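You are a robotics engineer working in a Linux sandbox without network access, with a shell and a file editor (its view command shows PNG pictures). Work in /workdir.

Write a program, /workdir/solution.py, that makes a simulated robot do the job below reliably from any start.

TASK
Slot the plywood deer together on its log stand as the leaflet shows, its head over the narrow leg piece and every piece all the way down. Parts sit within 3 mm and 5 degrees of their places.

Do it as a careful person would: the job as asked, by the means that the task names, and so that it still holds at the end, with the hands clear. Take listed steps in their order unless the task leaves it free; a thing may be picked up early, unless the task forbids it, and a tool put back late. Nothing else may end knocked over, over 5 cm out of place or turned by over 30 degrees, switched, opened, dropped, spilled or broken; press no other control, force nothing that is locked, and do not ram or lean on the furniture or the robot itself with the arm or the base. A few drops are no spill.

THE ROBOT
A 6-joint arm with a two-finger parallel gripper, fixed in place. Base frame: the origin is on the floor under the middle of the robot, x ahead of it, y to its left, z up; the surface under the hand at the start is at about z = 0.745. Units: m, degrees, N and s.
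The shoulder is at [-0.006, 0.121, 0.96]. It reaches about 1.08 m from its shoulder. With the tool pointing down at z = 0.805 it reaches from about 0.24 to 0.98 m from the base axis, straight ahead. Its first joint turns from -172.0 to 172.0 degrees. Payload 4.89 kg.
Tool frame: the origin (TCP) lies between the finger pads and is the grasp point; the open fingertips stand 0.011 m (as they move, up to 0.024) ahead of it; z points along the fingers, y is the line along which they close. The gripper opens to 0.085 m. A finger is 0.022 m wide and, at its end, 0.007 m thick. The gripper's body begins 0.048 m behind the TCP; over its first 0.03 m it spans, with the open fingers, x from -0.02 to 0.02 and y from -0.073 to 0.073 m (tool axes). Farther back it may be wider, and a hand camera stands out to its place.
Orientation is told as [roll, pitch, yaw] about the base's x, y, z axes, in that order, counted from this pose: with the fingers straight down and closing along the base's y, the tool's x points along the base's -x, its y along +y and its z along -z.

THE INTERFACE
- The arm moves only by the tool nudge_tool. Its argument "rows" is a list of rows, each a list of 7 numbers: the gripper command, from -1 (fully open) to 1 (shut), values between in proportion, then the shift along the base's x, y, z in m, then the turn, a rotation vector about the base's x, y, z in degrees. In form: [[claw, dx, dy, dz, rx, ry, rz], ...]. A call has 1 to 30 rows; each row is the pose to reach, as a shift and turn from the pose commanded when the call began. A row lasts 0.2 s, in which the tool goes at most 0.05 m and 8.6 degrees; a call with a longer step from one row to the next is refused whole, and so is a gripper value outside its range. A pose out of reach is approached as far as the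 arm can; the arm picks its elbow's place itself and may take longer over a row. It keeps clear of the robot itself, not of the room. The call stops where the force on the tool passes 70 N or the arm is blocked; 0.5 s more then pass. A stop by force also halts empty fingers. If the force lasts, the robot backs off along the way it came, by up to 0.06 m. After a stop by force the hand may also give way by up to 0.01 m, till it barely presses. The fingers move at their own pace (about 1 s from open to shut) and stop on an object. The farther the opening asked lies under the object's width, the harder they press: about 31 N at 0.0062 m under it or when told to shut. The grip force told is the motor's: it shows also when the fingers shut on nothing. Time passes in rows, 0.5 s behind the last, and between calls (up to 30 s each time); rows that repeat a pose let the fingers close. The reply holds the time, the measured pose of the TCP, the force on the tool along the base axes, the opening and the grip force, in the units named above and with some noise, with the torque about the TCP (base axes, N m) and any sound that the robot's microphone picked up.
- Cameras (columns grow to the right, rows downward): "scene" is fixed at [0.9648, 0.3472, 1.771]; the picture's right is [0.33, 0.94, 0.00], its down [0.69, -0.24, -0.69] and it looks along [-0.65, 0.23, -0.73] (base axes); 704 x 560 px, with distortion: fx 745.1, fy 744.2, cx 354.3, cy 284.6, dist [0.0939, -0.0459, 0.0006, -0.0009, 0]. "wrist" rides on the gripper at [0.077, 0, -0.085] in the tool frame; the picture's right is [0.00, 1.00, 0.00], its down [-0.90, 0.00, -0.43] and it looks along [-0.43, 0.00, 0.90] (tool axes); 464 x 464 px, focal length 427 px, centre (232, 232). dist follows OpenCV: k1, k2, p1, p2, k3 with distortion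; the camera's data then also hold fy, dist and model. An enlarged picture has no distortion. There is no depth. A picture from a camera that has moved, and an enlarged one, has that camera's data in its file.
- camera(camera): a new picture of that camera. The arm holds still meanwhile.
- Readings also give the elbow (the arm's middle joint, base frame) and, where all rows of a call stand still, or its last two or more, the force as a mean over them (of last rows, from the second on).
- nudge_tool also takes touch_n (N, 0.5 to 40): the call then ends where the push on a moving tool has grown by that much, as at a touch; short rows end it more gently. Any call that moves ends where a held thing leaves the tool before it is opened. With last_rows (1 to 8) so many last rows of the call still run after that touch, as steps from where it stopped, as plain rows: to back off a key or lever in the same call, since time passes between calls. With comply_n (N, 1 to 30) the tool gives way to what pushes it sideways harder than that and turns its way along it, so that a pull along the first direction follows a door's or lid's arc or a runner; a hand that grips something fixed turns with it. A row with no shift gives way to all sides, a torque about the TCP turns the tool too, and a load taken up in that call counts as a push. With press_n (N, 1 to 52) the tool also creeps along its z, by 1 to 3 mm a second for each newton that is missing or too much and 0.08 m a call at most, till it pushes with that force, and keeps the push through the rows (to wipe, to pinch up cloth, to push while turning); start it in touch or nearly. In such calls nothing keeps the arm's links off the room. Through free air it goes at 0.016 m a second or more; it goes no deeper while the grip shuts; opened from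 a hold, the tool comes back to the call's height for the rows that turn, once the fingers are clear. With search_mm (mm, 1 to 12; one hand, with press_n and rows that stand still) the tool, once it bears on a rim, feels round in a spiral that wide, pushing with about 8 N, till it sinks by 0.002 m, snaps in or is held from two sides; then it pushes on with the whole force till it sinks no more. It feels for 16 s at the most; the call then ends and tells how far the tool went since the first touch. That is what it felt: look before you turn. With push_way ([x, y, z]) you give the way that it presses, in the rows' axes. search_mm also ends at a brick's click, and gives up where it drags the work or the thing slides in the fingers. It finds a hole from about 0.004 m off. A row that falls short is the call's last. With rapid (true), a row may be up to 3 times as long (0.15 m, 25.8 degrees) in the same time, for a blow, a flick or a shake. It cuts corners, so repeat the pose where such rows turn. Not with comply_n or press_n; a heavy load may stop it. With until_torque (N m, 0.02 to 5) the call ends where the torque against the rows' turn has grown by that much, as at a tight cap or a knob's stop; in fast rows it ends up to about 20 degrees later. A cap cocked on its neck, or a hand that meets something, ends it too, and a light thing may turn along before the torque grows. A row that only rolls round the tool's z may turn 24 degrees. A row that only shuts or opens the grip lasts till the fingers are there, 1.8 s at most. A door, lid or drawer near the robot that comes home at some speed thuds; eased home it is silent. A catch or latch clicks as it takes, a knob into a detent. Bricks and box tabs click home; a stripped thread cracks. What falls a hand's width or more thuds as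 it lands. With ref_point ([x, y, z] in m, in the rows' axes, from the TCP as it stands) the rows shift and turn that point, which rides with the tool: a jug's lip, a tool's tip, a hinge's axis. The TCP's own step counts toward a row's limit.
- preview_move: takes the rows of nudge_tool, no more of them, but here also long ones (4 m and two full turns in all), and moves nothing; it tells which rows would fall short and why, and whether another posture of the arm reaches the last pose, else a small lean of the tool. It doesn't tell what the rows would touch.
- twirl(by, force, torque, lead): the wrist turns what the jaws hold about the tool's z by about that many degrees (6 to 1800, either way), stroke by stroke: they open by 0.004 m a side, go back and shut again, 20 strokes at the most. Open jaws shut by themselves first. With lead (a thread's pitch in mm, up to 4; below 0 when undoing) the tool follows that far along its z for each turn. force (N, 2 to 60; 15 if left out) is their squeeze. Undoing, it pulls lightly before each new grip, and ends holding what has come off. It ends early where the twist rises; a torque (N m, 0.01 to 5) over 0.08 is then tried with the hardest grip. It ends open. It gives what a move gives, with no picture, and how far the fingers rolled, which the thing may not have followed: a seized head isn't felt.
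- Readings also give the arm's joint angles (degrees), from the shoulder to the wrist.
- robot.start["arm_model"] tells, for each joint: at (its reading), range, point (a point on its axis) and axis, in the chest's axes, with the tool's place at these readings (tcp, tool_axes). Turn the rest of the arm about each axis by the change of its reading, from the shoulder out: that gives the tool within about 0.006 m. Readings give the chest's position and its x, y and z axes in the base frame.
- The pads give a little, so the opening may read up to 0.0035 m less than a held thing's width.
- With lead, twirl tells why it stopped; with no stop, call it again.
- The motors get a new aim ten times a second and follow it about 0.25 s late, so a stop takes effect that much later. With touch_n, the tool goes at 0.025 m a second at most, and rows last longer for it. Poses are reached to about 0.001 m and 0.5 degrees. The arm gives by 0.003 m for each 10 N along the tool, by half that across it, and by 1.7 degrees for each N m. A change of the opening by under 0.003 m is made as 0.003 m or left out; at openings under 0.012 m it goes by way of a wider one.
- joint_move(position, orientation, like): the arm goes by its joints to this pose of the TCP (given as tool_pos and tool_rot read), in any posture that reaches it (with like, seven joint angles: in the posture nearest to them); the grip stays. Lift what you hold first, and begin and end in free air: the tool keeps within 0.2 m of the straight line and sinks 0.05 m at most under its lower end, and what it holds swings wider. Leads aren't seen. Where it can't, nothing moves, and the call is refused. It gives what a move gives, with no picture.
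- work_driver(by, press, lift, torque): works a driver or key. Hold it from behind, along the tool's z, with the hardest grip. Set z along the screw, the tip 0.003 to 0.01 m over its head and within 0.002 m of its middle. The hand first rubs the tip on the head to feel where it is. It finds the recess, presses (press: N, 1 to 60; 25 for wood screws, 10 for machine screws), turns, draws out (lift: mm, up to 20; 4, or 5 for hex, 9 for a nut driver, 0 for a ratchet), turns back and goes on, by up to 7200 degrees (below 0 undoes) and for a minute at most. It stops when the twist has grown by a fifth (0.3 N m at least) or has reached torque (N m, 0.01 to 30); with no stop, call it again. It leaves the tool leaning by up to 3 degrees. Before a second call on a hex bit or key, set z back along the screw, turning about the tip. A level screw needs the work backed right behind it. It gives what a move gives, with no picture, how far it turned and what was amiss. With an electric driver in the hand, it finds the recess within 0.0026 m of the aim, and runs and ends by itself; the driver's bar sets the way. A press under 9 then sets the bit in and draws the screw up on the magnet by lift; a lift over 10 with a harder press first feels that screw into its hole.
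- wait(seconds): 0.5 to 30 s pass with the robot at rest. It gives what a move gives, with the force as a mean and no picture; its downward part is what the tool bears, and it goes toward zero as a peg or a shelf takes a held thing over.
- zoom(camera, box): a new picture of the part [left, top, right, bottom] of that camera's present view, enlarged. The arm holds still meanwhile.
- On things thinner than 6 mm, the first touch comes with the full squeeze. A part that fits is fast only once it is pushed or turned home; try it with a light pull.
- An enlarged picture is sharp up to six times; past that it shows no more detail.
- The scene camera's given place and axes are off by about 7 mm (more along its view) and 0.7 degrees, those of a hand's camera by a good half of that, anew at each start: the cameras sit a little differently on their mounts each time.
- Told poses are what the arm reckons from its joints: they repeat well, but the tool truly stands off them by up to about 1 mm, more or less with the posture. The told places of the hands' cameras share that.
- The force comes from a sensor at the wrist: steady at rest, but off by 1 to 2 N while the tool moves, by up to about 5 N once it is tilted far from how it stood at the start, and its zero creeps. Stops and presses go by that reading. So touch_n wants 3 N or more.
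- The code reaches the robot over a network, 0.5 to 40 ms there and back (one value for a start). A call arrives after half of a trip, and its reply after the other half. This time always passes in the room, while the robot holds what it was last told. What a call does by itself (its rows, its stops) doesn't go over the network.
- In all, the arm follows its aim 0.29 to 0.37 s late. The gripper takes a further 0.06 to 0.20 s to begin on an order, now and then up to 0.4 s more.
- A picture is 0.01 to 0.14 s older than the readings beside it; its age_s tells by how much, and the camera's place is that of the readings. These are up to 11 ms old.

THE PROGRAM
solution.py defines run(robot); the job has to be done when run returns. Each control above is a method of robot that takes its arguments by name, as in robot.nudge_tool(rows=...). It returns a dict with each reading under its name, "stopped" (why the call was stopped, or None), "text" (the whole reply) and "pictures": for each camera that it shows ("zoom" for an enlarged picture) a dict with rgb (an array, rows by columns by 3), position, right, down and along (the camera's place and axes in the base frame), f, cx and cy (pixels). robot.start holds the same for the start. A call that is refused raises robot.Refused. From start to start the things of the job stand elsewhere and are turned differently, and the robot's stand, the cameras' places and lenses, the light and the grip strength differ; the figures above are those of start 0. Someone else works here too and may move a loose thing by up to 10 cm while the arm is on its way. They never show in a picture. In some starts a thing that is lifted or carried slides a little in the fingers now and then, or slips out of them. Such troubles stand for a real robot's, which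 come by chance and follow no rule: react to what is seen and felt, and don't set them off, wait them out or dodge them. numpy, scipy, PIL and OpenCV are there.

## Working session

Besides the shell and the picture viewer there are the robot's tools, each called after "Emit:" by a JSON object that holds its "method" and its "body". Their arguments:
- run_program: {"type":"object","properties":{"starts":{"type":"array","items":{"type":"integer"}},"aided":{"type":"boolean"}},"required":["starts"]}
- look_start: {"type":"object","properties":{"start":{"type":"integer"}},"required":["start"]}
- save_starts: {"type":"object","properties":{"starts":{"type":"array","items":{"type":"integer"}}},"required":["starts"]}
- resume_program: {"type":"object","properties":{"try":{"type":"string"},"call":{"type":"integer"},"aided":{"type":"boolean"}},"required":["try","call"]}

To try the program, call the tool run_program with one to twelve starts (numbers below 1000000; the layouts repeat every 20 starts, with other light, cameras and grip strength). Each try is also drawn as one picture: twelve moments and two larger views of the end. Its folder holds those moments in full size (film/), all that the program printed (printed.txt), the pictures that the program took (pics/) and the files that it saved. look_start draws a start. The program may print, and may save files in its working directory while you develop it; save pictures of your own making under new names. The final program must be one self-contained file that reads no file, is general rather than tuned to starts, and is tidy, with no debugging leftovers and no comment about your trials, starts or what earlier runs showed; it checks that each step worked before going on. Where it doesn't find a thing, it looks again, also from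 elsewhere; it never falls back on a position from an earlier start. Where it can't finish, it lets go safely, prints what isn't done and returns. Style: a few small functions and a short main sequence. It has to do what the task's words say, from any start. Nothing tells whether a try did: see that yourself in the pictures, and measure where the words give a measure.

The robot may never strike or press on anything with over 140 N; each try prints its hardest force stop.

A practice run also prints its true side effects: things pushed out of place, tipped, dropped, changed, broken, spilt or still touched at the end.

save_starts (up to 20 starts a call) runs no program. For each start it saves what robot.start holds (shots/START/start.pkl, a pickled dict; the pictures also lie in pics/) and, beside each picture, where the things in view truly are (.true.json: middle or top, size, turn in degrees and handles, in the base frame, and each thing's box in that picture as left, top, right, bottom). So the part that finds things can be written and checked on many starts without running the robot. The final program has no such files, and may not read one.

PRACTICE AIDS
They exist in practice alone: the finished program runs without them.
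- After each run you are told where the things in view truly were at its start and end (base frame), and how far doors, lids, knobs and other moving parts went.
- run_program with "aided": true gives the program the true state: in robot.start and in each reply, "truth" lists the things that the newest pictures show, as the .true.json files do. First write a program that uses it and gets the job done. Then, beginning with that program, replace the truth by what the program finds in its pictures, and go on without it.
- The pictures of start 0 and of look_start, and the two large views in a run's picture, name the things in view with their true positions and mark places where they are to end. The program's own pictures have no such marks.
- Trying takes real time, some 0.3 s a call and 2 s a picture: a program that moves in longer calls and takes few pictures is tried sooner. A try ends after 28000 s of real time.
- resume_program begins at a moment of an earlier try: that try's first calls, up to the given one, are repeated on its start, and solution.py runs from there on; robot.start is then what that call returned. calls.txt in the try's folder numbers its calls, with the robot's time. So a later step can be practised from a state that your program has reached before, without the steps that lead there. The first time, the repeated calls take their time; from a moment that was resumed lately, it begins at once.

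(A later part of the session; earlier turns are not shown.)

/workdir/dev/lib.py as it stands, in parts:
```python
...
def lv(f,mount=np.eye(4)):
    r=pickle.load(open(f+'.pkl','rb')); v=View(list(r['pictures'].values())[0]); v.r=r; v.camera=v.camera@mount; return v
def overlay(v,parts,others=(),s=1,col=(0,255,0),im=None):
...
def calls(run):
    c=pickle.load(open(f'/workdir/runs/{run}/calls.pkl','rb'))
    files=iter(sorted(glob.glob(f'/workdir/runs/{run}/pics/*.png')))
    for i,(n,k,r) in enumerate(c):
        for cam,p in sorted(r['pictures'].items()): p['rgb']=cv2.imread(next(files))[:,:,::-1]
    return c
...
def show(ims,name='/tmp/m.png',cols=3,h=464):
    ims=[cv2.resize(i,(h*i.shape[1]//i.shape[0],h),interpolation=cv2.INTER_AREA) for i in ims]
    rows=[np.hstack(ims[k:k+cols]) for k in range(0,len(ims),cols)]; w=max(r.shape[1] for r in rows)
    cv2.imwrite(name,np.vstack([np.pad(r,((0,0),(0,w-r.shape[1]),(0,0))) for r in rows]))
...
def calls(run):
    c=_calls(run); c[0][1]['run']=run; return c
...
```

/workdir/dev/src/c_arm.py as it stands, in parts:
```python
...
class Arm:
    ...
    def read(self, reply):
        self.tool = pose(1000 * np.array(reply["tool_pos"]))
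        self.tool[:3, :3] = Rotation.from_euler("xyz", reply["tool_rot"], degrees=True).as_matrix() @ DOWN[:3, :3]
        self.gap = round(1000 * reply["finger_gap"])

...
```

Emit:
{"method": "run_program", "body": {"starts": [63,64,68,75,76,77,78,79,62,65]}}

```text
start 63: the program ran to its end; ended at 342 s after 158 calls; force stops 0; side effects: none; picture: runs/027_start63/film.png
truly, at the start (base frame, m): narrow leg piece middle [0.18, 0.665, 0.793], turned 0.0 degrees; wide leg piece middle [0.52, 0.77, 0.793], turned 0.0 degrees; deer body middle [0.15, 0.77, 0.791], turned 0.0 degrees; antler piece middle [0.585, 0.665, 0.784], turned 0.0 degrees; deer tail middle [0.49, 0.645, 0.773], turned 0.0 degrees; deer kit board middle [0.35, 0.695, 0.754], turned 0.0 degrees; slotted log stand middle [0.35, 0.729, 0.767], turned 0.0 degrees
truly, at the end (base frame, m): narrow leg piece middle [0.384, 0.73, 0.805], turned 90.0 degrees; wide leg piece middle [0.316, 0.73, 0.805], turned 90.0 degrees; deer body middle [0.365, 0.73, 0.849], turned 0.0 degrees; antler piece middle [0.407, 0.729, 0.895], turned -90.0 degrees; deer tail middle [0.298, 0.73, 0.844], turned -90.0 degrees; slotted log stand middle [0.35, 0.729, 0.767], turned 0.0 degrees; deer kit board middle [0.35, 0.695, 0.754], turned 0.0 degrees; deer leaflet middle [0.359, 0.996, 0.878], turned 0.0 degrees
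cpu 40 calls 159

start 64: the program ran to its end; ended at 422 s after 186 calls; force stops 0; side effects: none; picture: runs/027_start64/film.png
truly, at the start (base frame, m): narrow leg piece middle [0.03, 0.615, 0.793], turned 0.0 degrees; wide leg piece middle [0.37, 0.72, 0.793], turned 0.0 degrees; deer body middle [0.0, 0.72, 0.791], turned 0.0 degrees; antler piece middle [0.435, 0.615, 0.784], turned 0.0 degrees; deer tail middle [0.34, 0.595, 0.773], turned 0.0 degrees
truly, at the end (base frame, m): narrow leg piece middle [0.234, 0.68, 0.805], turned -90.0 degrees; wide leg piece middle [0.166, 0.68, 0.805], turned 89.0 degrees; deer body middle [0.215, 0.68, 0.849], turned 0.0 degrees; antler piece middle [0.257, 0.679, 0.895], turned -91.0 degrees; deer tail middle [0.148, 0.68, 0.844], turned -90.0 degrees; slotted log stand middle [0.2, 0.679, 0.767], turned 0.0 degrees; deer kit board middle [0.2, 0.645, 0.754], turned 0.0 degrees; deer leaflet middle [0.178, 0.942, 0.878], turned 1.0 degrees
tail: it slipped out of the fingers
cpu 63 calls 187

start 68: the program ran to its end; ended at 558 s after 284 calls; force stops 0; side effects: none; picture: runs/027_start68/film.png
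truly, at the start (base frame, m): narrow leg piece middle [0.13, 0.615, 0.793], turned 0.0 degrees; wide leg piece middle [0.47, 0.72, 0.793], turned 0.0 degrees; deer body middle [0.1, 0.72, 0.791], turned 0.0 degrees; antler piece middle [0.535, 0.615, 0.784], turned 0.0 degrees; deer tail middle [0.44, 0.595, 0.773], turned 0.0 degrees; deer kit board middle [0.3, 0.645, 0.754], turned 0.0 degrees; slotted log stand middle [0.3, 0.679, 0.767], turned 0.0 degrees
truly, at the end (base frame, m): narrow leg piece middle [0.334, 0.68, 0.805], turned -90.0 degrees; wide leg piece middle [0.266, 0.68, 0.805], turned -90.0 degrees; deer body middle [0.315, 0.68, 0.849], turned 0.0 degrees; antler piece middle [0.357, 0.68, 0.895], turned -90.0 degrees; deer tail middle [0.248, 0.68, 0.845], turned 91.0 degrees; slotted log stand middle [0.3, 0.679, 0.767], turned 0.0 degrees; deer kit board middle [0.3, 0.645, 0.754], turned 0.0 degrees; deer leaflet middle [0.3, 0.939, 0.878], turned 2.0 degrees
cpu 69 calls 285

start 75: the program ran to its end; ended at 334 s after 153 calls; force stops 0; side effects: none; picture: runs/027_start75/film.png
truly, at the start (base frame, m): narrow leg piece middle [0.13, 0.715, 0.793], turned 0.0 degrees; wide leg piece middle [0.47, 0.82, 0.793], turned 0.0 degrees; deer body middle [0.1, 0.82, 0.791], turned 0.0 degrees; antler piece middle [0.535, 0.715, 0.784], turned 0.0 degrees; deer tail middle [0.44, 0.695, 0.773], turned 0.0 degrees
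truly, at the end (base frame, m): narrow leg piece middle [0.334, 0.78, 0.805], turned 90.0 degrees; wide leg piece middle [0.266, 0.78, 0.805], turned 90.0 degrees; deer body middle [0.314, 0.78, 0.849], turned 0.0 degrees; antler piece middle [0.357, 0.78, 0.895], turned -90.0 degrees; deer tail middle [0.248, 0.78, 0.845], turned 90.0 degrees; slotted log stand middle [0.3, 0.779, 0.767], turned 0.0 degrees; deer kit board middle [0.3, 0.745, 0.754], turned 0.0 degrees; deer leaflet middle [0.335, 1.037, 0.878], turned -2.0 degrees
cpu 38 calls 154

start 76: the program ran to its end; ended at 345 s after 155 calls; force stops 0; side effects: none; picture: runs/027_start76/film.png
truly, at the start (base frame, m): narrow leg piece middle [0.23, 0.615, 0.793], turned 0.0 degrees; wide leg piece middle [0.57, 0.72, 0.793], turned 0.0 degrees; deer body middle [0.2, 0.72, 0.791], turned 0.0 degrees; antler piece middle [0.635, 0.615, 0.784], turned 0.0 degrees; deer tail middle [0.54, 0.595, 0.773], turned 0.0 degrees; deer kit board middle [0.4, 0.645, 0.754], turned 0.0 degrees; slotted log stand middle [0.4, 0.679, 0.767], turned 0.0 degrees
truly, at the end (base frame, m): narrow leg piece middle [0.434, 0.68, 0.805], turned 90.0 degrees; wide leg piece middle [0.366, 0.68, 0.805], turned -90.0 degrees; deer body middle [0.414, 0.68, 0.849], turned 0.0 degrees; antler piece middle [0.457, 0.68, 0.895], turned 90.0 degrees; deer tail middle [0.348, 0.68, 0.845], turned 90.0 degrees; slotted log stand middle [0.4, 0.679, 0.767], turned 0.0 degrees; deer kit board middle [0.4, 0.645, 0.754], turned 0.0 degrees; deer leaflet middle [0.403, 0.942, 0.878], turned 1.0 degrees
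cpu 41 calls 156

start 77: the program ran to its end; ended at 537 s after 330 calls; force stops 0; side effects: deer hind is still touched; picture: runs/027_start77/film.png
truly, at the start (base frame, m): narrow leg piece middle [0.18, 0.615, 0.793], turned 0.0 degrees; wide leg piece middle [0.52, 0.72, 0.793], turned 0.0 degrees; deer body middle [0.15, 0.72, 0.791], turned 0.0 degrees; antler piece middle [0.585, 0.615, 0.784], turned 0.0 degrees; deer tail middle [0.49, 0.595, 0.773], turned 0.0 degrees; deer kit board middle [0.35, 0.645, 0.754], turned 0.0 degrees; slotted log stand middle [0.35, 0.679, 0.767], turned 0.0 degrees
truly, at the end (base frame, m): narrow leg piece middle [0.383, 0.68, 0.805], turned -91.0 degrees; wide leg piece middle [0.314, 0.682, 0.819], turned 87.0 degrees; deer body middle [0.15, 0.72, 0.791], turned 0.0 degrees; slotted log stand middle [0.349, 0.679, 0.767], turned -1.0 degrees; deer kit board middle [0.35, 0.645, 0.754], turned 0.0 degrees; deer leaflet middle [0.405, 0.935, 0.878], turned 0.0 degrees
~~~~~^^^^^^^^^
  File "solution.py", line 527, in send
    reply = self.robot.nudge_tool(rows=np.array(rows).tolist(), **options)
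  File "solution.py", line 1113, in call
    if len(s.calls) > _MAX: raise RuntimeError('too many calls')
                            ^^^^^^^^^^^^^^^^^^^^^^^^^^^^^^^^^^^^
RuntimeError: too many calls

cpu 92 calls 331

start 78: the program ran to its end; ended at 351 s after 156 calls; force stops 0; side effects: none; picture: runs/027_start78/film.png
truly, at the start (base frame, m): narrow leg piece middle [0.13, 0.615, 0.793], turned 0.0 degrees; wide leg piece middle [0.47, 0.72, 0.793], turned 0.0 degrees; deer body middle [0.1, 0.72, 0.791], turned 0.0 degrees; antler piece middle [0.535, 0.615, 0.784], turned 0.0 degrees; deer tail middle [0.44, 0.595, 0.773], turned 0.0 degrees; slotted log stand middle [0.3, 0.679, 0.767], turned 0.0 degrees; deer kit board middle [0.3, 0.645, 0.754], turned 0.0 degrees
truly, at the end (base frame, m): narrow leg piece middle [0.334, 0.681, 0.805], turned -90.0 degrees; wide leg piece middle [0.266, 0.681, 0.805], turned -90.0 degrees; deer body middle [0.314, 0.68, 0.849], turned 0.0 degrees; antler piece middle [0.357, 0.681, 0.895], turned 90.0 degrees; deer tail middle [0.248, 0.681, 0.845], turned -90.0 degrees; slotted log stand middle [0.3, 0.68, 0.767], turned 0.0 degrees; deer kit board middle [0.3, 0.645, 0.754], turned 0.0 degrees; deer leaflet middle [0.327, 0.943, 0.878], turned -1.0 degrees
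cpu 39 calls 157

start 79: the program ran to its end; ended at 347 s after 162 calls; force stops 0; side effects: none; picture: runs/027_start79/film.png
truly, at the start (base frame, m): narrow leg piece middle [0.13, 0.715, 0.793], turned 0.0 degrees; wide leg piece middle [0.47, 0.82, 0.793], turned 0.0 degrees; deer body middle [0.1, 0.82, 0.791], turned 0.0 degrees; antler piece middle [0.535, 0.715, 0.784], turned 0.0 degrees; deer tail middle [0.44, 0.695, 0.773], turned 0.0 degrees
truly, at the end (base frame, m): narrow leg piece middle [0.334, 0.781, 0.805], turned 90.0 degrees; wide leg piece middle [0.266, 0.781, 0.805], turned 90.0 degrees; deer body middle [0.315, 0.781, 0.849], turned 0.0 degrees; antler piece middle [0.357, 0.78, 0.895], turned -90.0 degrees; deer tail middle [0.248, 0.781, 0.844], turned 91.0 degrees; slotted log stand middle [0.3, 0.78, 0.767], turned 0.0 degrees; deer kit board middle [0.3, 0.745, 0.754], turned 0.0 degrees; deer leaflet middle [0.285, 1.041, 0.878], turned 1.0 degrees
cpu 41 calls 163

start 62: the program ran to its end; ended at 437 s after 190 calls; force stops 0; side effects: none; picture: runs/027_start62/film.png
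truly, at the start (base frame, m): narrow leg piece middle [0.03, 0.715, 0.793], turned 0.0 degrees; wide leg piece middle [0.37, 0.82, 0.793], turned 0.0 degrees; deer body middle [0.0, 0.82, 0.791], turned 0.0 degrees; antler piece middle [0.435, 0.715, 0.784], turned 0.0 degrees; deer tail middle [0.34, 0.695, 0.773], turned 0.0 degrees; deer kit board middle [0.2, 0.745, 0.754], turned 0.0 degrees; slotted log stand middle [0.2, 0.779, 0.767], turned 0.0 degrees
truly, at the end (base frame, m): narrow leg piece middle [0.234, 0.78, 0.805], turned 90.0 degrees; wide leg piece middle [0.166, 0.781, 0.805], turned 89.0 degrees; deer body middle [0.215, 0.78, 0.849], turned -1.0 degrees; antler piece middle [0.257, 0.779, 0.895], turned -91.0 degrees; deer tail middle [0.149, 0.781, 0.844], turned 89.0 degrees; slotted log stand middle [0.2, 0.779, 0.767], turned 0.0 degrees; deer kit board middle [0.2, 0.745, 0.754], turned 0.0 degrees; deer leaflet middle [0.2, 1.035, 0.878], turned 0.0 degrees
narrow leg piece: it slipped out of the fingers
cpu 67 calls 191

start 65: the program ran to its end; ended at 426 s after 194 calls; force stops 0; side effects: none; picture: runs/027_start65/film.png
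truly, at the start (base frame, m): narrow leg piece middle [0.13, 0.665, 0.793], turned 0.0 degrees; wide leg piece middle [0.47, 0.77, 0.793], turned 0.0 degrees; deer body middle [0.1, 0.77, 0.791], turned 0.0 degrees; antler piece middle [0.535, 0.665, 0.784], turned 0.0 degrees; deer tail middle [0.44, 0.645, 0.773], turned 0.0 degrees
truly, at the end (base frame, m): narrow leg piece middle [0.334, 0.73, 0.805], turned 90.0 degrees; wide leg piece middle [0.266, 0.73, 0.805], turned -90.0 degrees; deer body middle [0.315, 0.73, 0.849], turned 0.0 degrees; antler piece middle [0.357, 0.73, 0.895], turned 90.0 degrees; deer tail middle [0.248, 0.73, 0.844], turned -89.0 degrees; slotted log stand middle [0.3, 0.729, 0.767], turned 0.0 degrees; deer kit board middle [0.3, 0.695, 0.754], turned 0.0 degrees; deer leaflet middle [0.369, 0.991, 0.878], turned 1.0 degrees
tail: it slipped out of the fingers
cpu 66 calls 195
```

```bash
cd /workdir; sed -n '/pick wide/,$p' runs/027_start77/log.txt | cut -c1-130 | head -90
```

```text
[277] pick wide leg piece
    fit wide lx1 v1 0.71 (520.2 720.4 754.2 0.1 0.1 -0.2) d(-0.1 0.3 0 0 0 0.0)
[283] push_home
[283] put wide leg piece
[287] measure_hold
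    fit narrowx2 v1 0.84 (348.9 681.3 754 0 0 -0.7) d(-0.1 0.3 0.1 0 0 0)
    fit narrowx2 v1 0.10 (388.8 687.6 759.7 0.4 0.5 -0.6) d(3.9 6.4 5.8 0.4 0.5 0.1)*
    fit wide lx1 v1 0.90 (315 681.4 802.4 -0.2 0.1 89.6) d(0.1 -0.5 0 0.1 0.1 -0.3)
    fit wide lx1 v1 0.86 (315.1 672.7 801.7 -7.8 7.5 89.5) d(-1.4 0 1.2 0.2 0.6 -0.1)*
[292] measure_hold
    fit narrowx2 v1 0.82 (349 681.6 754 0 0 -0.7) d(0.2 0.4 0 0 0 0.0)
    fit narrowx2 v1 0.14 (385.2 700.5 754 0.5 0.5 -0.7) d(0.1 0.8 0 0.5 0.5 0.0)*
    fit wide lx1 v1 0.73 (314.8 681.8 777.9 0.1 -0.1 89.4) d(-0.2 0.3 0 -0.1 0 0)
    fit wide lx1 v1 0.75 (314.8 680 778.2 -2.5 2.3 89.4) d(3.1 0.1 0.2 0.1 -2.8 0.0)*
[296] measure_hold
    fit narrowx2 v1 0.88 (348.9 681.8 754.2 0 0 -0.8) d(-0.1 0.1 0.1 0 0 -0.1)
    fit narrowx2 v1 0.09 (382.8 682.8 755.4 0.2 0.2 -0.8) d(0.9 1 1.2 0.2 0.2 0.0)*
    fit wide lx1 v1 0.87 (315.2 682.1 801.7 0 0.1 89.2) d(0.1 0 0 0.1 0 -0.1)
    fit wide lx1 v1 0.85 (315 673.8 799.9 -7.6 7.6 89.2) d(0.8 0.1 -1.3 0.2 -2.4 -0.2)*
[301] measure_hold
    fit narrowx2 v1 0.77 (349.1 681.5 754.2 0 0 -0.8) d(0.2 -0.2 0 0 0 0.1)
    fit narrowx2 v1 0.14 (371.9 690.5 754.2 0.4 0.4 -0.8) d(-1.2 -0.1 0 0.4 0.4 -0.1)*
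    fit wide lx1 v1 0.64 (314.8 682.5 778.9 0 0.2 89.4) d(0 -0.2 0 -0.1 0 -0.2)
    fit wide lx1 v1 0.75 (315 679.5 778.9 -3.3 3.1 89.4) d(4.1 0 -1.2 0.2 -5.1 0)*
[305] measure_hold
    fit narrowx2 v1 0.86 (349 681.6 754.2 0 0 -0.8) d(0 0 0 0 0 0)
    fit narrowx2 v1 0.09 (381.8 680.6 759.2 0.2 0.2 -0.8) d(2.7 5 5 0.2 0.2 0.0)*
    fit wide lx1 v1 0.88 (315.2 681.6 802.3 0 0.2 88.9) d(-0.1 0.1 0 0 0 -0.1)
    fit wide lx1 v1 0.82 (315.1 672.7 802.7 -7.3 7.6 88.7) d(-1 0 2.2 0.1 3.4 0.1)*
[311] measure_hold
    fit narrowx2 v1 0.78 (349.1 681.6 754.3 0 0 -0.8) d(0.1 0 0.1 0 0 0)
    fit narrowx2 v1 0.12 (376.6 691.2 755.5 0.4 0.4 -0.8) d(0.5 0.6 1.2 0.4 0.4 0)*
    fit wide lx1 v1 0.70 (315 682.8 779.3 0.2 -0.2 89.1) d(0.2 0.2 0 0.1 0 -0.1)
    fit wide lx1 v1 0.76 (315.1 678.5 782.5 -3.9 3.8 89.1) d(2.3 0 -0.7 0.2 -3.9 0)*
[315] measure_hold
    fit narrowx2 v1 0.87 (349 681.6 754.4 0 0 -1.0) d(-0.1 -0.1 0.1 0 0 -0.2)
    fit narrowx2 v1 0.08 (390.8 691.1 754.4 0 0.1 -1.0) d(-0.2 0.5 0 0.1 0.1 0.0)
    fit wide lx1 v1 0.90 (315 681.9 802.2 -0.3 0.4 89.6) d(0.1 -0.2 0 0.1 0 -0.1)
    fit wide lx1 v1 0.89 (315.2 673.5 800.6 -7.7 7.6 89.2) d(0.7 -0.1 0.4 0.3 0.4 0.2)*
[320] measure_hold
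    fit narrowx2 v1 0.80 (348.9 681.4 754.3 0 0 -1.4) d(-0.1 -0.2 0 0 0 -0.5)
    fit narrowx2 v1 0.17 (370.4 687.8 754.3 0 0 -1.4) d(0.5 0.4 0 0 0 0.0)*
    fit wide lx1 v1 0.72 (314.6 681.1 778.8 -0.2 0.2 89.4) d(-0.1 0.1 0 -0.1 0 -0.1)
    fit wide lx1 v1 0.75 (314.6 679.9 779.6 -1.6 1.5 89.4) d(3.8 0.1 1.2 0.1 1.7 -0.1)*
[324] measure_hold
    fit narrowx2 v1 0.87 (348.9 681.4 754.4 0 0 -1.4) d(0 0 0.1 0 0 0.1)
    fit narrowx2 v1 0.07 (382.3 680.1 755.7 0.1 0.1 -1.3) d(0.3 1.8 1.3 0.1 0.2 0.0)*
    fit wide lx1 v1 0.88 (314.9 681.7 802.3 -0.1 0.1 88.5) d(0.3 0 0 0.1 0.1 -0.1)
    fit wide lx1 v1 0.92 (314.9 674.4 798.9 -6.3 6 88.6) d(-1 0 -0.2 0.5 4.8 -0.2)*
[329] measure_hold
    fit narrowx2 v1 0.85 (349.2 681.4 754.4 0 0 -1.4) d(0.2 0.1 0 0 0 0)
    fit narrowx2 v1 0.10 (379.8 695.6 755.5 0.3 0.4 -1.3) d(0.6 2.2 1.1 0.4 0.4 0.1)*
    fit wide lx1 v1 0.69 (313.4 682.3 779.9 0 0.2 88.5) d(-0.2 0.1 0 -0.2 0 0.0)
    fit wide lx1 v1 0.72 (313.2 684.6 775.3 0 0.4 88.4) d(1.8 0.2 -3.3 -0.1 -2.8 0.2)*
{'zoomscene': 59.3, 'nudge_tool': 954.4, 'zoomwrist': 103.4}
```

View /workdir/runs/027_start77/film.png

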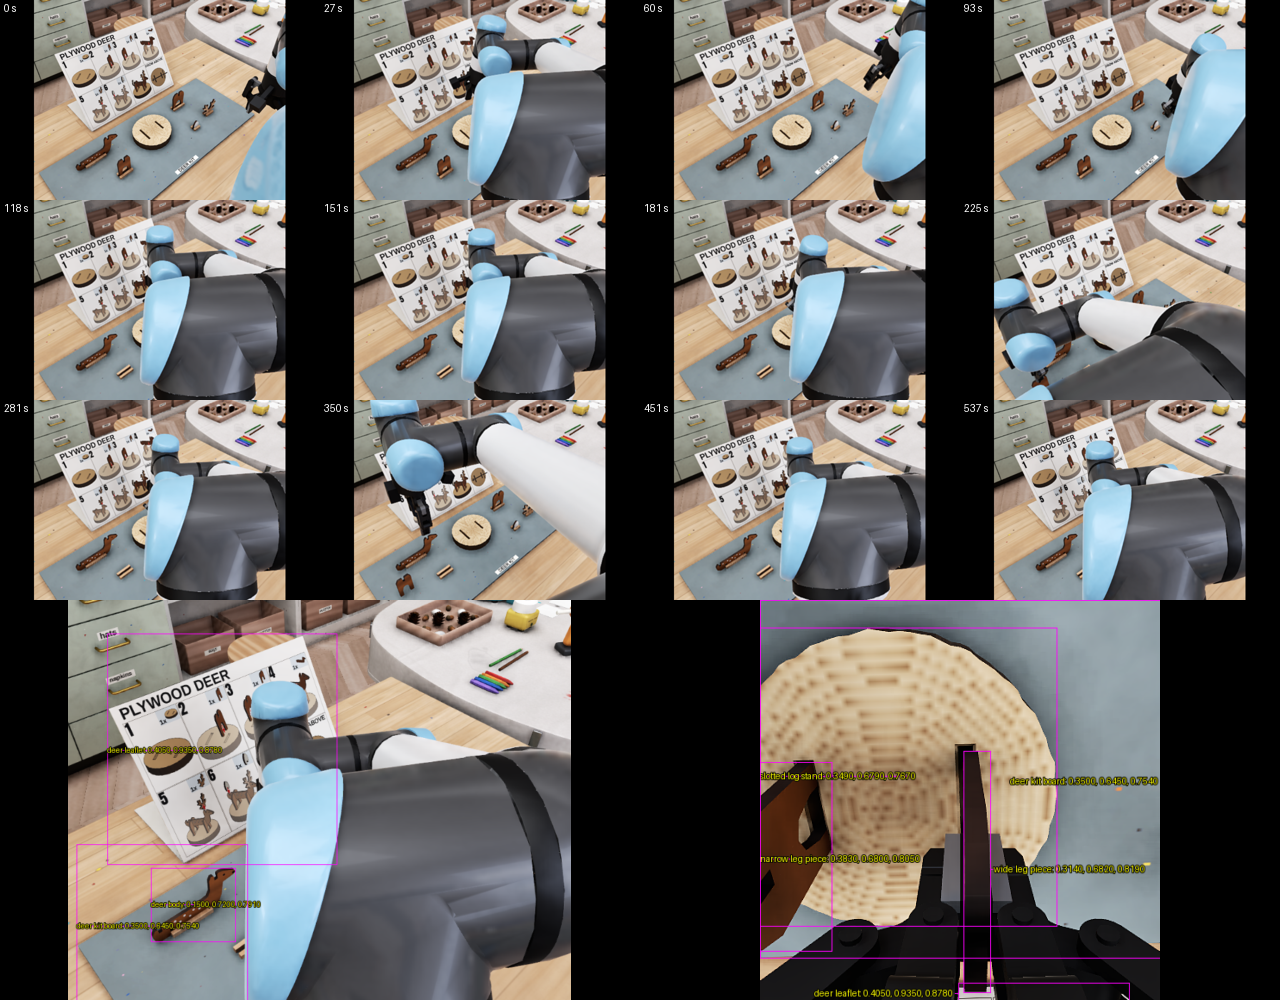

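```bash
cd /workdir; sed -n '1,/pick wide/p' runs/027_start77/log.txt | grep -v "v1 0.[012]" | cut -c1-120 | head -64; cat dev/calls.py; python dev/calls.py 027_start77 283 312
```

```text
[3] find_stand
    fit logx1 v1 0.96 (344.6 679.4 752 0 0 0.0) d(-1.5 0.3 -2 0 0 0.0)
    fit logx1 v1 0.99 (345.2 680.6 750 0 0 0.2) d(0.5 1.2 -2 0 0 0.2)
[7] calibrate
    fit logx1 v2 0.99 (349.6 680.4 749.6 0 0 0.2) d(4.4 -0.1 -0.4 0 0 -0.1)
    fit logx1 v3 1.00 (350.5 680.6 752.5 0 0 0.4) d(1 0.1 2.9 0 0 0.2)
    fit logx1 v4 0.99 (350.3 680.3 754.2 0 0 -0.1) d(-0.2 -0.2 1.6 0 0 -0.5)
    fit logx1 v5 1.00 (350.3 680.2 753.9 0 0 -0.2) d(0 -0.1 -0.3 0 0 -0.1)
[16] survey
    fit narrowx1 v2 0.74 (180.6 614.6 753.5 -0.1 0.1 179.8) d(-0.5 0.4 -0.4 0.1 0.1 9.8)*
[20] inspect narrow leg piece
    fit narrowx1 v2 0.96 (180.2 614.9 754.2 0.2 0.1 179.7) d(0.4 -0.3 0.7 0 -0.2 0)
    fit wide lx1 v2 0.11 (213.1 766.3 759.2 -1.7 0.8 58.0) d(-4.3 -0.2 5.3 -1 1.5 -2.0)*
    fit bodyx1 v2 0.80 (135.8 719.7 753.3 -0.3 0.1 -0.2) d(0.2 -0.4 -0.6 -0.3 0.1 -0.2)
[24] inspect body
    fit bodyx1 v2 0.93 (135.5 719.7 754.2 0.1 -0.1 -0.3) d(-0.3 0.1 0.9 0.4 -0.2 0)
    fit antlerx1 v2 0.13 (125.2 705 753.7 3.4 2.9 10.5) d(-4.8 0.8 -0.2 3.6 2.6 0.5)*
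    fit tailx1 v2 0.13 (121.5 721.2 751.9 -0.4 -5 172.8) d(-1.2 -1.4 -2 -3.3 0 2.8)*
    fit wide lx1 v2 0.70 (520.6 720.7 753.5 0.2 0.1 -0.2) d(0.5 0.6 -0.4 0.2 0.1 -0.2)
[32] inspect wide leg piece
    fit wide lx1 v2 0.92 (520.3 720.1 754.2 0 0.1 -0.2) d(-0.3 -0.6 0.7 -0.1 0 0.0)
    fit antlerx1 v2 0.63 (585.2 614.9 753.7 -0.1 0.1 -0.2) d(0.1 -0.2 -0.2 -0.1 0.1 -0.2)
[36] inspect antlers
    fit antlerx1 v2 0.91 (584.9 615.2 753.9 -0.1 0.3 -0.3) d(-0.3 0.3 0.2 0 0.2 -0.1)
    fit tailx1 v2 0.73 (489.9 595.3 753.7 -0.1 -0.2 -179.9) d(0.2 -0.1 -0.2 0.2 0 10.1)*
[40] inspect tail
    fit tailx1 v2 0.96 (490.1 595.2 753.9 0.3 0.1 179.7) d(-0.2 0.1 0.2 -0.1 -0.1 -0.5)
    fit logx1 v4 0.59 (350.4 644.1 749.7 90 0.1 0.1) d(0.3 1 1.7 0 0 0.1)
    grip [0] 6 (180.3 614.9 813.4 179.9 -0.4 -0.2)
[44] pick narrow leg piece
    fit narrowx1 v1 0.80 (180.1 614.7 754.2 0.2 0.5 179.8) d(0 0 0 -0.3 0 0.0)
[51] push_home
[51] put narrow leg piece
[55] measure_hold
    fit logx1 v1 0.98 (350.2 680.5 753.9 0 0 -0.3) d(-0.1 0.3 0 0 0 -0.1)
    fit narrowx1 v1 0.79 (384.8 680.4 801.7 0.2 0 89.8) d(-0.3 -0.8 0 0 0 -0.2)
    fit narrowx1 v1 0.77 (384.5 679 781.1 -2 2.4 90.0) d(-2.9 0.1 2.7 -0.1 2.9 -0.2)
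[61] measure_hold
    fit logx1 v1 0.94 (350.1 680.5 753.9 0 0 -0.5) d(-0.1 0 0 0 0 -0.2)
    fit narrowx1 v1 0.63 (384.3 680.5 778.6 0.1 -0.1 89.8) d(-0.1 0.2 0 0.1 0 0.0)
    fit narrowx1 v1 0.67 (384.5 678.8 780.6 -1.9 1.6 89.7) d(-4.2 0 0.3 0.2 5.4 0)*
[65] measure_hold
    fit logx1 v1 0.97 (350.1 680.6 753.9 0 0 -0.3) d(0 0.1 -0.1 0 0 0.2)
    fit narrowx1 v1 0.82 (384.3 679.9 802.5 -0.2 -0.3 89.3) d(0.2 0 0 0.3 0.1 0)
    fit narrowx1 v1 0.76 (384.3 673.1 798.8 -4 3.8 89.5) d(-1.4 -0.2 1.7 -0.1 2.1 -0.3)*
[70] measure_hold
    fit logx1 v1 0.94 (350 680.2 753.9 0 0 -0.5) d(-0.1 -0.4 0 0 0 -0.2)
    fit narrowx1 v1 0.69 (384.4 680.1 779.2 -0.3 0.2 89.7) d(0.2 0 0 0 0 0)
    fit narrowx1 v1 0.62 (384.4 678.9 776.9 1.3 -1 89.8) d(-1.6 -0.2 -1.6 -0.3 4.3 -0.1)*
[74] measure_hold
    fit logx1 v1 0.98 (350 680.8 753.9 0 0 -0.3) d(0 0.6 0.1 0 0 0.2)
    fit narrowx1 v1 0.58 (384 680.3 802.2 0.1 -0.5 89.8) d(0.1 0.1 0 0.2 0 0)
    fit narrowx1 v1 0.73 (384.3 672.3 800.4 -6.8 5.9 89.8) d(1.5 -0.1 -1.6 0.4 -0.6 -0.1)*
[79] measure_hold
    fit logx1 v1 0.95 (350.2 680.6 754 0 0 -0.3) d(0.2 -0.1 0.1 0 0 -0.1)
    fit narrowx1 v1 0.51 (384.3 682.2 780.5 -0.2 -0.3 89.9) d(0 -0.2 0 0.4 0 -0.1)
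    fit narrowx1 v1 0.70 (384.5 676.2 787.5 -3.4 3.1 90.0) d(0.8 -0.3 -4.9 -0.2 1.2 -0.1)*
[83] measure_hold
    fit logx1 v1 0.97 (350.3 680.5 754 0 0 -0.3) d(0.1 -0.1 0 0 0 0.1)
    fit narrowx1 v1 0.55 (384.6 680.3 801.5 -0.6 -0.5 89.9) d(0 0 0 0.4 0 0)
    fit narrowx1 v1 0.78 (384.7 670.5 804.6 -8.5 7.3 89.8) d(-0.1 0 -2.4 0.1 4 0.0)*
[88] measure_hold
    fit logx1 v1 0.96 (350.1 680.6 754 0 0 -0.4) d(-0.2 0.1 0 0 0 -0.2)
    fit narrowx1 v1 0.48 (384.6 679.1 780.2 -0.3 -0.1 89.4) d(-0.2 0.2 -0.1 0.3 -0.1 0)
import pickle,sys,numpy as np
c=pickle.load(open(f'/workdir/runs/{sys.argv[1]}/calls.pkl','rb'))
for i in range(int(sys.argv[2]),int(sys.argv[3])+1):
    n,k,r=c[i]
    if n=='nudge_tool': print(i,len(k['rows']),np.round(np.array(k['rows'][-1])*[1,1e3,1e3,1e3,1,1,1],1).tolist(),'T' if 'touch_n' in k else '','->',np.round(np.array(r['tool_pos'])*1e3,1).tolist(),r['tool_rot'],r['ft_force'],round(r['finger_gap']*1e3,1),(r['stopped'] or '')[:20],[x[:60] for x in r if 'reach' in x or 'sound' in x])
    else: print(i,n,k)
283 7 [1.0, 0.1, -0.0, 15.9, -0.1, -0.1, -0.0]  -> [520.1, 720.1, 829.0] [0.1, 0.0, -0.4] [-0.3, 0.2, -1.0] 5.9  []
284 6 [1.0, -0.3, -0.2, 79.9, 0.1, -0.0, -0.1]  -> [520.2, 720.2, 909.2] [0.1, 0.0, -0.4] [-0.4, -0.4, -0.3] 5.9  []
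285 21 [1.0, -205.2, -38.4, 11.9, -0.1, -0.1, 89.7]  -> [314.7, 682.1, 920.4] [0.1, 0.1, 89.3] [0.2, 0.0, -0.3] 5.9  []
286 5 [1.0, 0.1, -0.1, -59.8, 0.0, -0.0, -0.0]  -> [314.5, 682.0, 861.4] [0.1, 0.1, 89.3] [-0.2, 0.1, 0.2] 5.9  []
287 zoom {'camera': 'wrist', 'box': [29, 36, 457, 464]}
288 zoom {'camera': 'scene', 'box': [244, 282, 403, 441]}
289 4 [1.0, -0.4, 0.3, -10.1, 0.1, 0.1, -0.3]  -> [314.6, 681.8, 851.2] [0.1, 0.1, 89.3] [-0.2, -0.4, 0.1] 5.9  []
290 12 [1.0, -0.1, 0.1, -27.1, 0.0, 0.0, -0.1] T -> [314.6, 681.8, 837.1] [0.1, 0.1, 89.3] [0.1, -0.3, 0.2] 5.9 stopped in row 8: th []
291 7 [1.0, -0.2, 0.4, -13.1, 0.2, 0.0, -0.3] T -> [314.6, 681.9, 836.9] [0.0, -0.2, 89.1] [-0.4, -0.4, 1.0] 5.9 stopped in row 4: th []
292 zoom {'camera': 'wrist', 'box': [28, 36, 456, 464]}
293 zoom {'camera': 'scene', 'box': [245, 289, 403, 447]}
294 6 [1.0, 0.0, 0.0, 17.1, 0.0, 0.0, -0.0]  -> [314.6, 681.9, 853.8] [-0.1, -0.3, 89.1] [0.1, -0.1, -0.4] 5.9  []
295 3 [1.0, 0.2, 0.4, 7.1, -0.2, 0.0, -0.1]  -> [315.0, 682.5, 860.7] [0.2, 0.0, 88.7] [-0.4, -0.2, -0.2] 5.9  []
296 zoom {'camera': 'wrist', 'box': [29, 36, 457, 464]}
297 zoom {'camera': 'scene', 'box': [244, 282, 403, 441]}
298 4 [1.0, -0.2, 0.2, -9.8, 0.1, 0.1, -0.2]  -> [315.0, 682.5, 851.6] [0.1, 0.0, 88.7] [-0.1, 0.0, 0.1] 5.9  []
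299 12 [1.0, -0.1, 0.0, -27.1, 0.0, 0.0, -0.0] T -> [314.5, 683.1, 838.0] [0.1, 0.0, 88.8] [0.4, -0.5, 0.6] 5.9 stopped in row 8: th []
300 7 [1.0, 0.2, -0.5, -13.9, 0.1, 0.0, -0.1] T -> [314.5, 683.0, 837.9] [0.1, 0.0, 88.8] [0.4, -0.3, 0.2] 5.9 stopped in row 4: th []
301 zoom {'camera': 'wrist', 'box': [28, 36, 456, 464]}
302 zoom {'camera': 'scene', 'box': [245, 289, 402, 446]}
303 6 [1.0, 0.0, 0.0, 16.2, -0.0, -0.0, -0.0]  -> [314.3, 682.9, 853.7] [0.1, 0.0, 88.7] [-0.3, 0.2, -0.5] 5.9  []
304 3 [1.0, 0.2, -0.6, 7.2, 0.1, -0.1, -0.2]  -> [315.1, 682.0, 861.2] [0.1, 0.0, 88.2] [-0.3, 0.1, 0.1] 5.9  []
305 zoom {'camera': 'wrist', 'box': [28, 36, 456, 464]}
306 zoom {'camera': 'scene', 'box': [244, 282, 403, 441]}
307 4 [1.0, -0.0, 1.4, -10.0, 0.0, -0.1, -0.0]  -> [315.0, 683.4, 851.5] [-0.2, -0.3, 88.2] [-0.2, -0.5, 0.2] 5.9  []
308 12 [1.0, -0.1, 0.1, -27.1, -0.1, 0.1, 0.1] T -> [315.0, 683.3, 838.5] [-0.1, -0.4, 88.2] [0.0, -0.3, 1.3] 5.9 stopped in row 7: th []
309 7 [1.0, -0.2, 0.3, -14.4, -0.3, 0.1, 0.3] T -> [314.9, 683.0, 838.1] [0.2, -0.3, 88.3] [-0.5, -0.6, 0.6] 5.9 stopped in row 4: th []
310 7 [1.0, -0.1, 0.6, -14.0, -0.2, -0.2, 0.2] T -> [315.0, 683.0, 838.2] [0.1, -0.4, 88.3] [-0.4, 0.0, 0.7] 5.9 stopped in row 4: th []
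311 zoom {'camera': 'wrist', 'box': [28, 36, 457, 464]}
312 zoom {'camera': 'scene', 'box': [245, 288, 402, 446]}
```

```bash
cd /workdir; grep -v "fit " runs/027_start68/log.txt | tr '\n' ';' | cut -c1-2500; echo; grep -A8 calibrate runs/027_start68/log.txt | cut -c1-120; grep -A5 "calibrate" runs/027_start7[568]/log.txt | cut -c1-140
```

```text
[3] find_stand;[7] calibrate;[16] survey;[20] inspect narrow leg piece;[24] inspect body;[32] inspect wide leg piece;[36] inspect antlers;[40] inspect tail;    grip [0] 6 (130.1 613.6 813.2 180 1.1 0.3);[44] pick narrow leg piece;[51] push_home;[51] put narrow leg piece;[55] measure_hold;[61] check narrow leg piece;[61] watch_deer;    grip [0] 6 (469.9 718.9 813.3 179.9 1 0.3);[66] pick wide leg piece;[73] push_home;[73] put wide leg piece;[77] measure_hold;[84] check wide leg piece;[84] watch_deer;    grip [0] 6 (97.3 718.9 792.1 -1 179.8 -0.3);[89] pick body;[96] push_home;[96] put body;[99] measure_hold;[105] check body;[105] watch_deer;[110] find_again narrow leg piece;[110] watch_deer;[114] inspect narrow leg piece;[118] check narrow leg piece;[118] watch_deer;[122] find_again narrow leg piece;[122] watch_deer;[126] inspect narrow leg piece;[130] check narrow leg piece;[130] watch_deer;    grip [0] 6 (534.9 614 802.4 179.7 1 0.3);[134] pick antlers;[141] push_home;[141] put antlers;[144] measure_hold;[150] check antlers;[150] watch_deer;[155] find_again narrow leg piece;[155] watch_deer;[159] inspect narrow leg piece;[163] check narrow leg piece;[163] watch_deer;[167] find_again narrow leg piece;[167] watch_deer;[171] inspect narrow leg piece;[175] check narrow leg piece;[175] watch_deer;    grip [0] 6 (439.8 593.6 799.9 -0.9 179.7 -0.3);[179] pick tail;[186] push_home;[186] put tail;[190] measure_hold;[196] check tail;[196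] watch_deer;[201] find_again narrow leg piece;[201] watch_deer;[205] inspect narrow leg piece;[209] check narrow leg piece;[209] watch_deer;[213] find_again narrow leg piece;[213] watch_deer;[217] inspect narrow leg piece;[221] check narrow leg piece;[221] watch_deer;[225] find_again narrow leg piece;[225] watch_deer;[229] inspect narrow leg piece;[233] check narrow leg piece;[233] watch_deer;[237] find_again narrow leg piece;[237] watch_deer;[241] inspect narrow leg piece;[245] check narrow leg piece;[245] watch_deer;[249] find_again narrow leg piece;[249] watch_deer;[253] inspect narrow leg piece;[257] check narrow leg piece;[257] watch_deer;[261] find_again narrow leg piece;[261] watch_deer;[265] inspect narrow leg piece;[269] check narrow leg piece;[269] watch_deer;[273] find_again narrow leg piece;[273] watch_deer;[277] inspect narrow leg piece;[281] check narrow leg piece;[281] watch_deer;{'zoomscene': 10.7, 'nudge_tool': 734.5, 'zoomwrist': 141.4};

[7] calibrate
    fit logx1 v2 0.97 (300.5 678.5 753.7 0 0 0.1) d(-0.9 -2.9 -0.4 0 0 -0.1)
    fit logx1 v3 0.98 (299.9 679.2 753 0 0 0.9) d(-0.6 0.7 -0.7 0 0 0.8)
    fit logx1 v4 0.98 (299.9 679 754.4 0 0 0.8) d(0 -0.2 1.4 0 0 -0.1)
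    fit logx1 v5 0.96 (300.1 678.9 753.7 0 0 0.8) d(0.1 -0.1 -0.7 0 0 -0.1)
[16] survey
    fit narrowx1 v2 0.70 (129.9 614.4 752.5 0.5 -0.6 -179.3) d(0 0.8 -1.2 0.4 0.3 10.7)*
[20] inspect narrow leg piece
    fit narrowx1 v2 0.88 (130.3 613.6 754 0.3 -0.1 -179.3) d(-0.4 0.8 1.5 -0.3 -0.1 0)
runs/027_start75/log.txt:[8] calibrate
runs/027_start75/log.txt-    fit logx1 v2 0.99 (300.4 779.8 753.3 0 0 -0.1) d(1.1 -4.8 -0.5 0 0 -0.1)
runs/027_start75/log.txt-    fit logx1 v3 1.00 (300.1 779.9 752.2 0 0 0.1) d(-0.3 0.1 -1.1 0 0 0.2)
runs/027_start75/log.txt-    fit logx1 v4 1.00 (300.1 779.8 753 0 0 -0.2) d(0 -0.1 0.8 0 0 -0.3)
runs/027_start75/log.txt-    fit logx1 v5 0.99 (299.9 779.9 754.1 0 0 -0.2) d(-0.2 0.1 1.1 0 0 0.0)
runs/027_start75/log.txt-[17] survey
--
runs/027_start76/log.txt:[7] calibrate
runs/027_start76/log.txt-    fit logx1 v2 0.98 (399.8 680.1 755.7 0 0 -0.1) d(2.1 3.7 0.9 0 0 0.0)
runs/027_start76/log.txt-    fit logx1 v3 0.99 (399.5 679.9 755.1 0 0 -0.3) d(-0.3 -0.3 -0.7 0 0 -0.1)
runs/027_start76/log.txt-    fit logx1 v4 0.98 (399.5 680.1 753.1 0 0 -0.2) d(-0.1 0.2 -2 0 0 0.0)
runs/027_start76/log.txt-    fit logx1 v5 0.98 (399.4 680.3 753.4 0 0 -0.1) d(0 0.1 0.3 0 0 0.2)
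runs/027_start76/log.txt-[16] survey
--
runs/027_start78/log.txt:[7] calibrate
runs/027_start78/log.txt-    fit logx1 v2 0.98 (300.1 679.4 755.8 0 0 0) d(-1.5 -1.9 0.7 0 0 0.1)
runs/027_start78/log.txt-    fit logx1 v3 0.99 (299.5 679.6 754.3 0 0 0.2) d(-0.6 0.1 -1.5 0 0 0.2)
runs/027_start78/log.txt-    fit logx1 v4 0.99 (299.5 679.6 754.5 0 0 -0.2) d(0 0 0.2 0 0 -0.4)
runs/027_start78/log.txt-    fit logx1 v5 0.99 (299.7 679.6 753.7 0 0 -0.3) d(0.1 0 -0.8 0 0 -0.1)
runs/027_start78/log.txt-[16] survey
```

```bash
cd /workdir; sed -n '/^\[105\] check/,/^\[134\]/p' runs/027_start68/log.txt | cut -c1-120; sed -n '/^\[196\] check/,/^\[213\]/p' runs/027_start68/log.txt | cut -c1-120; python - <<'E'
exec(open('/workdir/dev/lib.py').read())
c=calls('027_start77')
for i in (58,59,60,290,291): print(i,c[i][2]['text'][:420].replace('\n',' | '))
ims=[cv2.resize(c[i][2]['pictures']['zoom']['rgb'][:,:,::-1].copy(),(640,640)) for i in (55,61,287,292)]
show(ims,cols=2,h=640)
E
```

```text
[105] check body
[105] watch_deer
    fit bodyx4 v2 0.73 (299.8 678.6 753.6 0 0 0.6) d(-0.4 0.1 0.2 0 0 -0.1)
    fit narrowx1 v2 0.67 (335.8 680 766 -0.7 -1.7 90.9) d(1.1 -2 0.2 -1.6 -0.9 0)
    fit wide lx1 v2 0.82 (266 678.1 766 -0.2 -0.1 90.8) d(0.6 -0.1 0.2 -0.1 -0.1 -0.3)
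    fit bodyx1 v2 0.80 (299.6 678.6 812.2 -0.1 -0.1 0.5) d(0.1 -0.2 0.1 -0.3 -0.1 0)
[110] find_again narrow leg piece
[110] watch_deer
    fit bodyx3 v2 0.78 (299.9 678.8 753.3 0 0 0.6) d(0.1 0.2 -0.3 0 0 0)
[114] inspect narrow leg piece
    fit narrowx1 v2 0.91 (334.2 679 766 -0.2 -0.1 90.9) d(-0.1 -0.3 0.6 -0.2 0.1 0.3)
[118] check narrow leg piece
[118] watch_deer
    fit narrowx4 v2 0.80 (299.8 679.1 753.1 0 0 0.6) d(-0.1 0.3 -0.2 0 0 0.1)
    fit wide lx1 v2 0.83 (265.9 678.5 765.7 -0.2 0.1 90.8) d(-0.1 0.1 0.2 0.1 0.1 -0.1)
    fit bodyx1 v2 0.88 (299.7 679.2 811.6 -0.3 -0.1 0.5) d(0.1 0 -0.2 -0.2 0 0)
    fit narrowx1 v2 0.67 (335.9 680.5 765.6 -0.7 -1.7 90.9) d(1.2 -1.8 -0.2 -1.3 -0.7 -0.1)
[122] find_again narrow leg piece
[122] watch_deer
    fit bodyx3 v2 0.77 (299.8 679.1 753.2 0 0 0.6) d(0 0 0 0 0 0.0)
[126] inspect narrow leg piece
    fit narrowx1 v2 0.89 (334 678.8 765.7 -0.3 0 90.9) d(-0.6 -0.2 0.5 -0.2 0.1 0.3)
[130] check narrow leg piece
[130] watch_deer
    fit narrowx4 v2 0.77 (299.7 679 753.2 0 0 0.6) d(-0.1 -0.1 0 0 0 0)
    fit wide lx1 v2 0.81 (265.9 678.5 765.8 -0.1 0 90.8) d(0.1 0 0 0 -0.1 0.0)
    fit bodyx1 v2 0.87 (299.7 679.1 811.7 -0.2 -0.1 0.5) d(-0.1 0 0 0.1 0 0)
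    fit narrowx1 v2 0.61 (334.4 679.6 765.6 -0.4 -0.4 90.8) d(0.8 -0.4 -0.1 -0.3 -0.2 -0.2)
    grip [0] 6 (534.9 614 802.4 179.7 1 0.3)
[134] pick antlers
[196] check tail
[196] watch_deer
    fit tailx6 v2 0.79 (299.9 679 752.7 0 0 0.9) d(-0.7 -0.7 -0.2 0 0 0.2)
    fit wide lx1 v2 0.78 (266.2 678.4 765.2 -0.4 -0.2 91.1) d(-0.1 0 0 -0.1 0.1 0)
    fit bodyx1 v2 0.89 (300 678.9 811.4 -0.2 -0.1 1.0) d(-0.1 0.1 -0.3 -0.2 0.2 0.1)
    fit antlerx1 v2 0.75 (356.7 680.2 864.5 -0.2 0.2 91.0) d(0.1 0 0 0.1 0.1 0.0)
    fit narrowx1 v2 0.67 (336.1 680.3 765.2 -0.7 -1.6 91.0) d(-0.1 -0.3 -0.1 0 0.1 -0.1)
    fit tailx1 v2 0.76 (247.8 678.1 824.5 0 0 91.3) d(0.2 0.2 0.2 0.4 0 0.5)
[201] find_again narrow leg piece
[201] watch_deer
    fit tailx5 v2 0.77 (300 679.1 753 0 0 0.9) d(0.1 0.2 0.2 0 0 0.0)
[205] inspect narrow leg piece
    fit narrowx1 v2 0.89 (334.2 678.7 765.8 -0.2 -0.1 90.9) d(-1 -0.2 0.9 -0.2 0.1 0)
[209] check narrow leg piece
[209] watch_deer
    fit narrowx6 v2 0.76 (299.9 678.9 752.7 0 0 0.9) d(-0.1 -0.3 -0.3 0 0 0)
    fit wide lx1 v2 0.77 (266.3 678.2 765.1 -0.5 -0.3 91.0) d(-0.1 -0.1 -0.1 -0.1 0.1 -0.1)
    fit bodyx1 v2 0.88 (300 678.7 811.6 -0.2 -0.2 1.0) d(0 -0.1 0.2 0 -0.1 0)
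    fit antlerx1 v2 0.74 (356.7 680.1 864.4 -0.2 0.2 91.1) d(0 0 -0.1 0 0 0.0)
    fit tailx1 v2 0.77 (247.8 678 824.4 -0.1 0 91.3) d(0 0 0 -0.1 0.1 -0.1)
    fit narrowx1 v2 0.68 (336.1 680.2 765.1 -0.7 -1.6 90.9) d(1.7 -2 -0.5 -1.3 -0.6 0.1)
[213] find_again narrow leg piece
58 time: 122.7 | tool_pos: [0.3834, 0.6803, 0.838] | tool_rot: [-0.3, 0.2, 89.6] | ft_force: [-0.1, 0.4, 0.6] | wrist_torque: [-0.1, -0.01, -0.01] | finger_gap: 0.0059 | grip_force: 32.6 | joint angles: [54.4, 44.1, 0.0, 74.0, 118.1, 90.4, -35.2] | elbow: [0.226, 0.2452, 1.2651] | joints allow a turn about the tool's z of: [210.0, -140.0] | chest position: [0.0001, 0.0001, 0.9598] | chest axes: [[1.0, 0.0, 0.0], [0.0, 1.0, 0.0], [0.0, 0.0, 1
59 time: 124.0 | tool_pos: [0.3837, 0.6799, 0.8378] | tool_rot: [0.1, -0.1, 89.6] | ft_force: [0.0, 0.0, 0.4] | wrist_torque: [-0.05, -0.08, 0.01] | finger_gap: 0.0059 | grip_force: 32.2 | joint angles: [54.3, 44.1, 0.0, 74.2, 118.3, 89.9, -35.4] | elbow: [0.2269, 0.2439, 1.265] | joints allow a turn about the tool's z of: [210.0, -140.0] | chest position: [0.0001, 0.0001, 0.9598] | chest axes: [[1.0, 0.0, 0.0], [0.0, 1.0, 0.0], [0.0, 0.0, 1
60 time: 125.2 | tool_pos: [0.3837, 0.6798, 0.8376] | tool_rot: [0.1, -0.1, 89.6] | ft_force: [0.5, -0.2, 0.3] | wrist_torque: [-0.04, 0.02, 0.0] | finger_gap: 0.0059 | grip_force: 32.3 | joint angles: [54.3, 44.1, 0.0, 74.2, 118.3, 89.9, -35.4] | elbow: [0.2269, 0.2439, 1.265] | joints allow a turn about the tool's z of: [210.0, -140.0] | chest position: [0.0001, 0.0001, 0.9598] | chest axes: [[1.0, 0.0, 0.0], [0.0, 1.0, 0.0], [0.0, 0.0, 1.
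290 time: 494.4 | tool_pos: [0.3146, 0.6818, 0.8371] | tool_rot: [0.1, 0.1, 89.3] | ft_force: [0.1, -0.3, 0.2] | wrist_torque: [-0.04, 0.01, -0.01] | finger_gap: 0.0059 | grip_force: 31.9 | joint angles: [58.9, 41.1, 0.0, 79.7, 120.6, 90.0, -30.4] | elbow: [0.198, 0.243, 1.28] | joints allow a turn about the tool's z of: [200.0, -140.0] | chest position: [0.0001, 0.0001, 0.9598] | chest axes: [[1.0, 0.0, 0.0], [0.0, 1.0, 0.0], [0.0, 0.0, 1.0]
291 time: 495.7 | tool_pos: [0.3146, 0.6819, 0.8369] | tool_rot: [0.0, -0.2, 89.1] | ft_force: [-0.4, -0.4, 1.0] | wrist_torque: [-0.01, -0.01, 0.02] | finger_gap: 0.0059 | grip_force: 31.9 | joint angles: [58.9, 41.0, 0.0, 80.1, 121.3, 89.9, -30.2] | elbow: [0.1981, 0.2421, 1.2809] | joints allow a turn about the tool's z of: [200.0, -140.0] | chest position: [0.0001, 0.0001, 0.9598] | chest axes: [[1.0, 0.0, 0.0], [0.0, 1.0, 0.0], [0.0, 0.0
```

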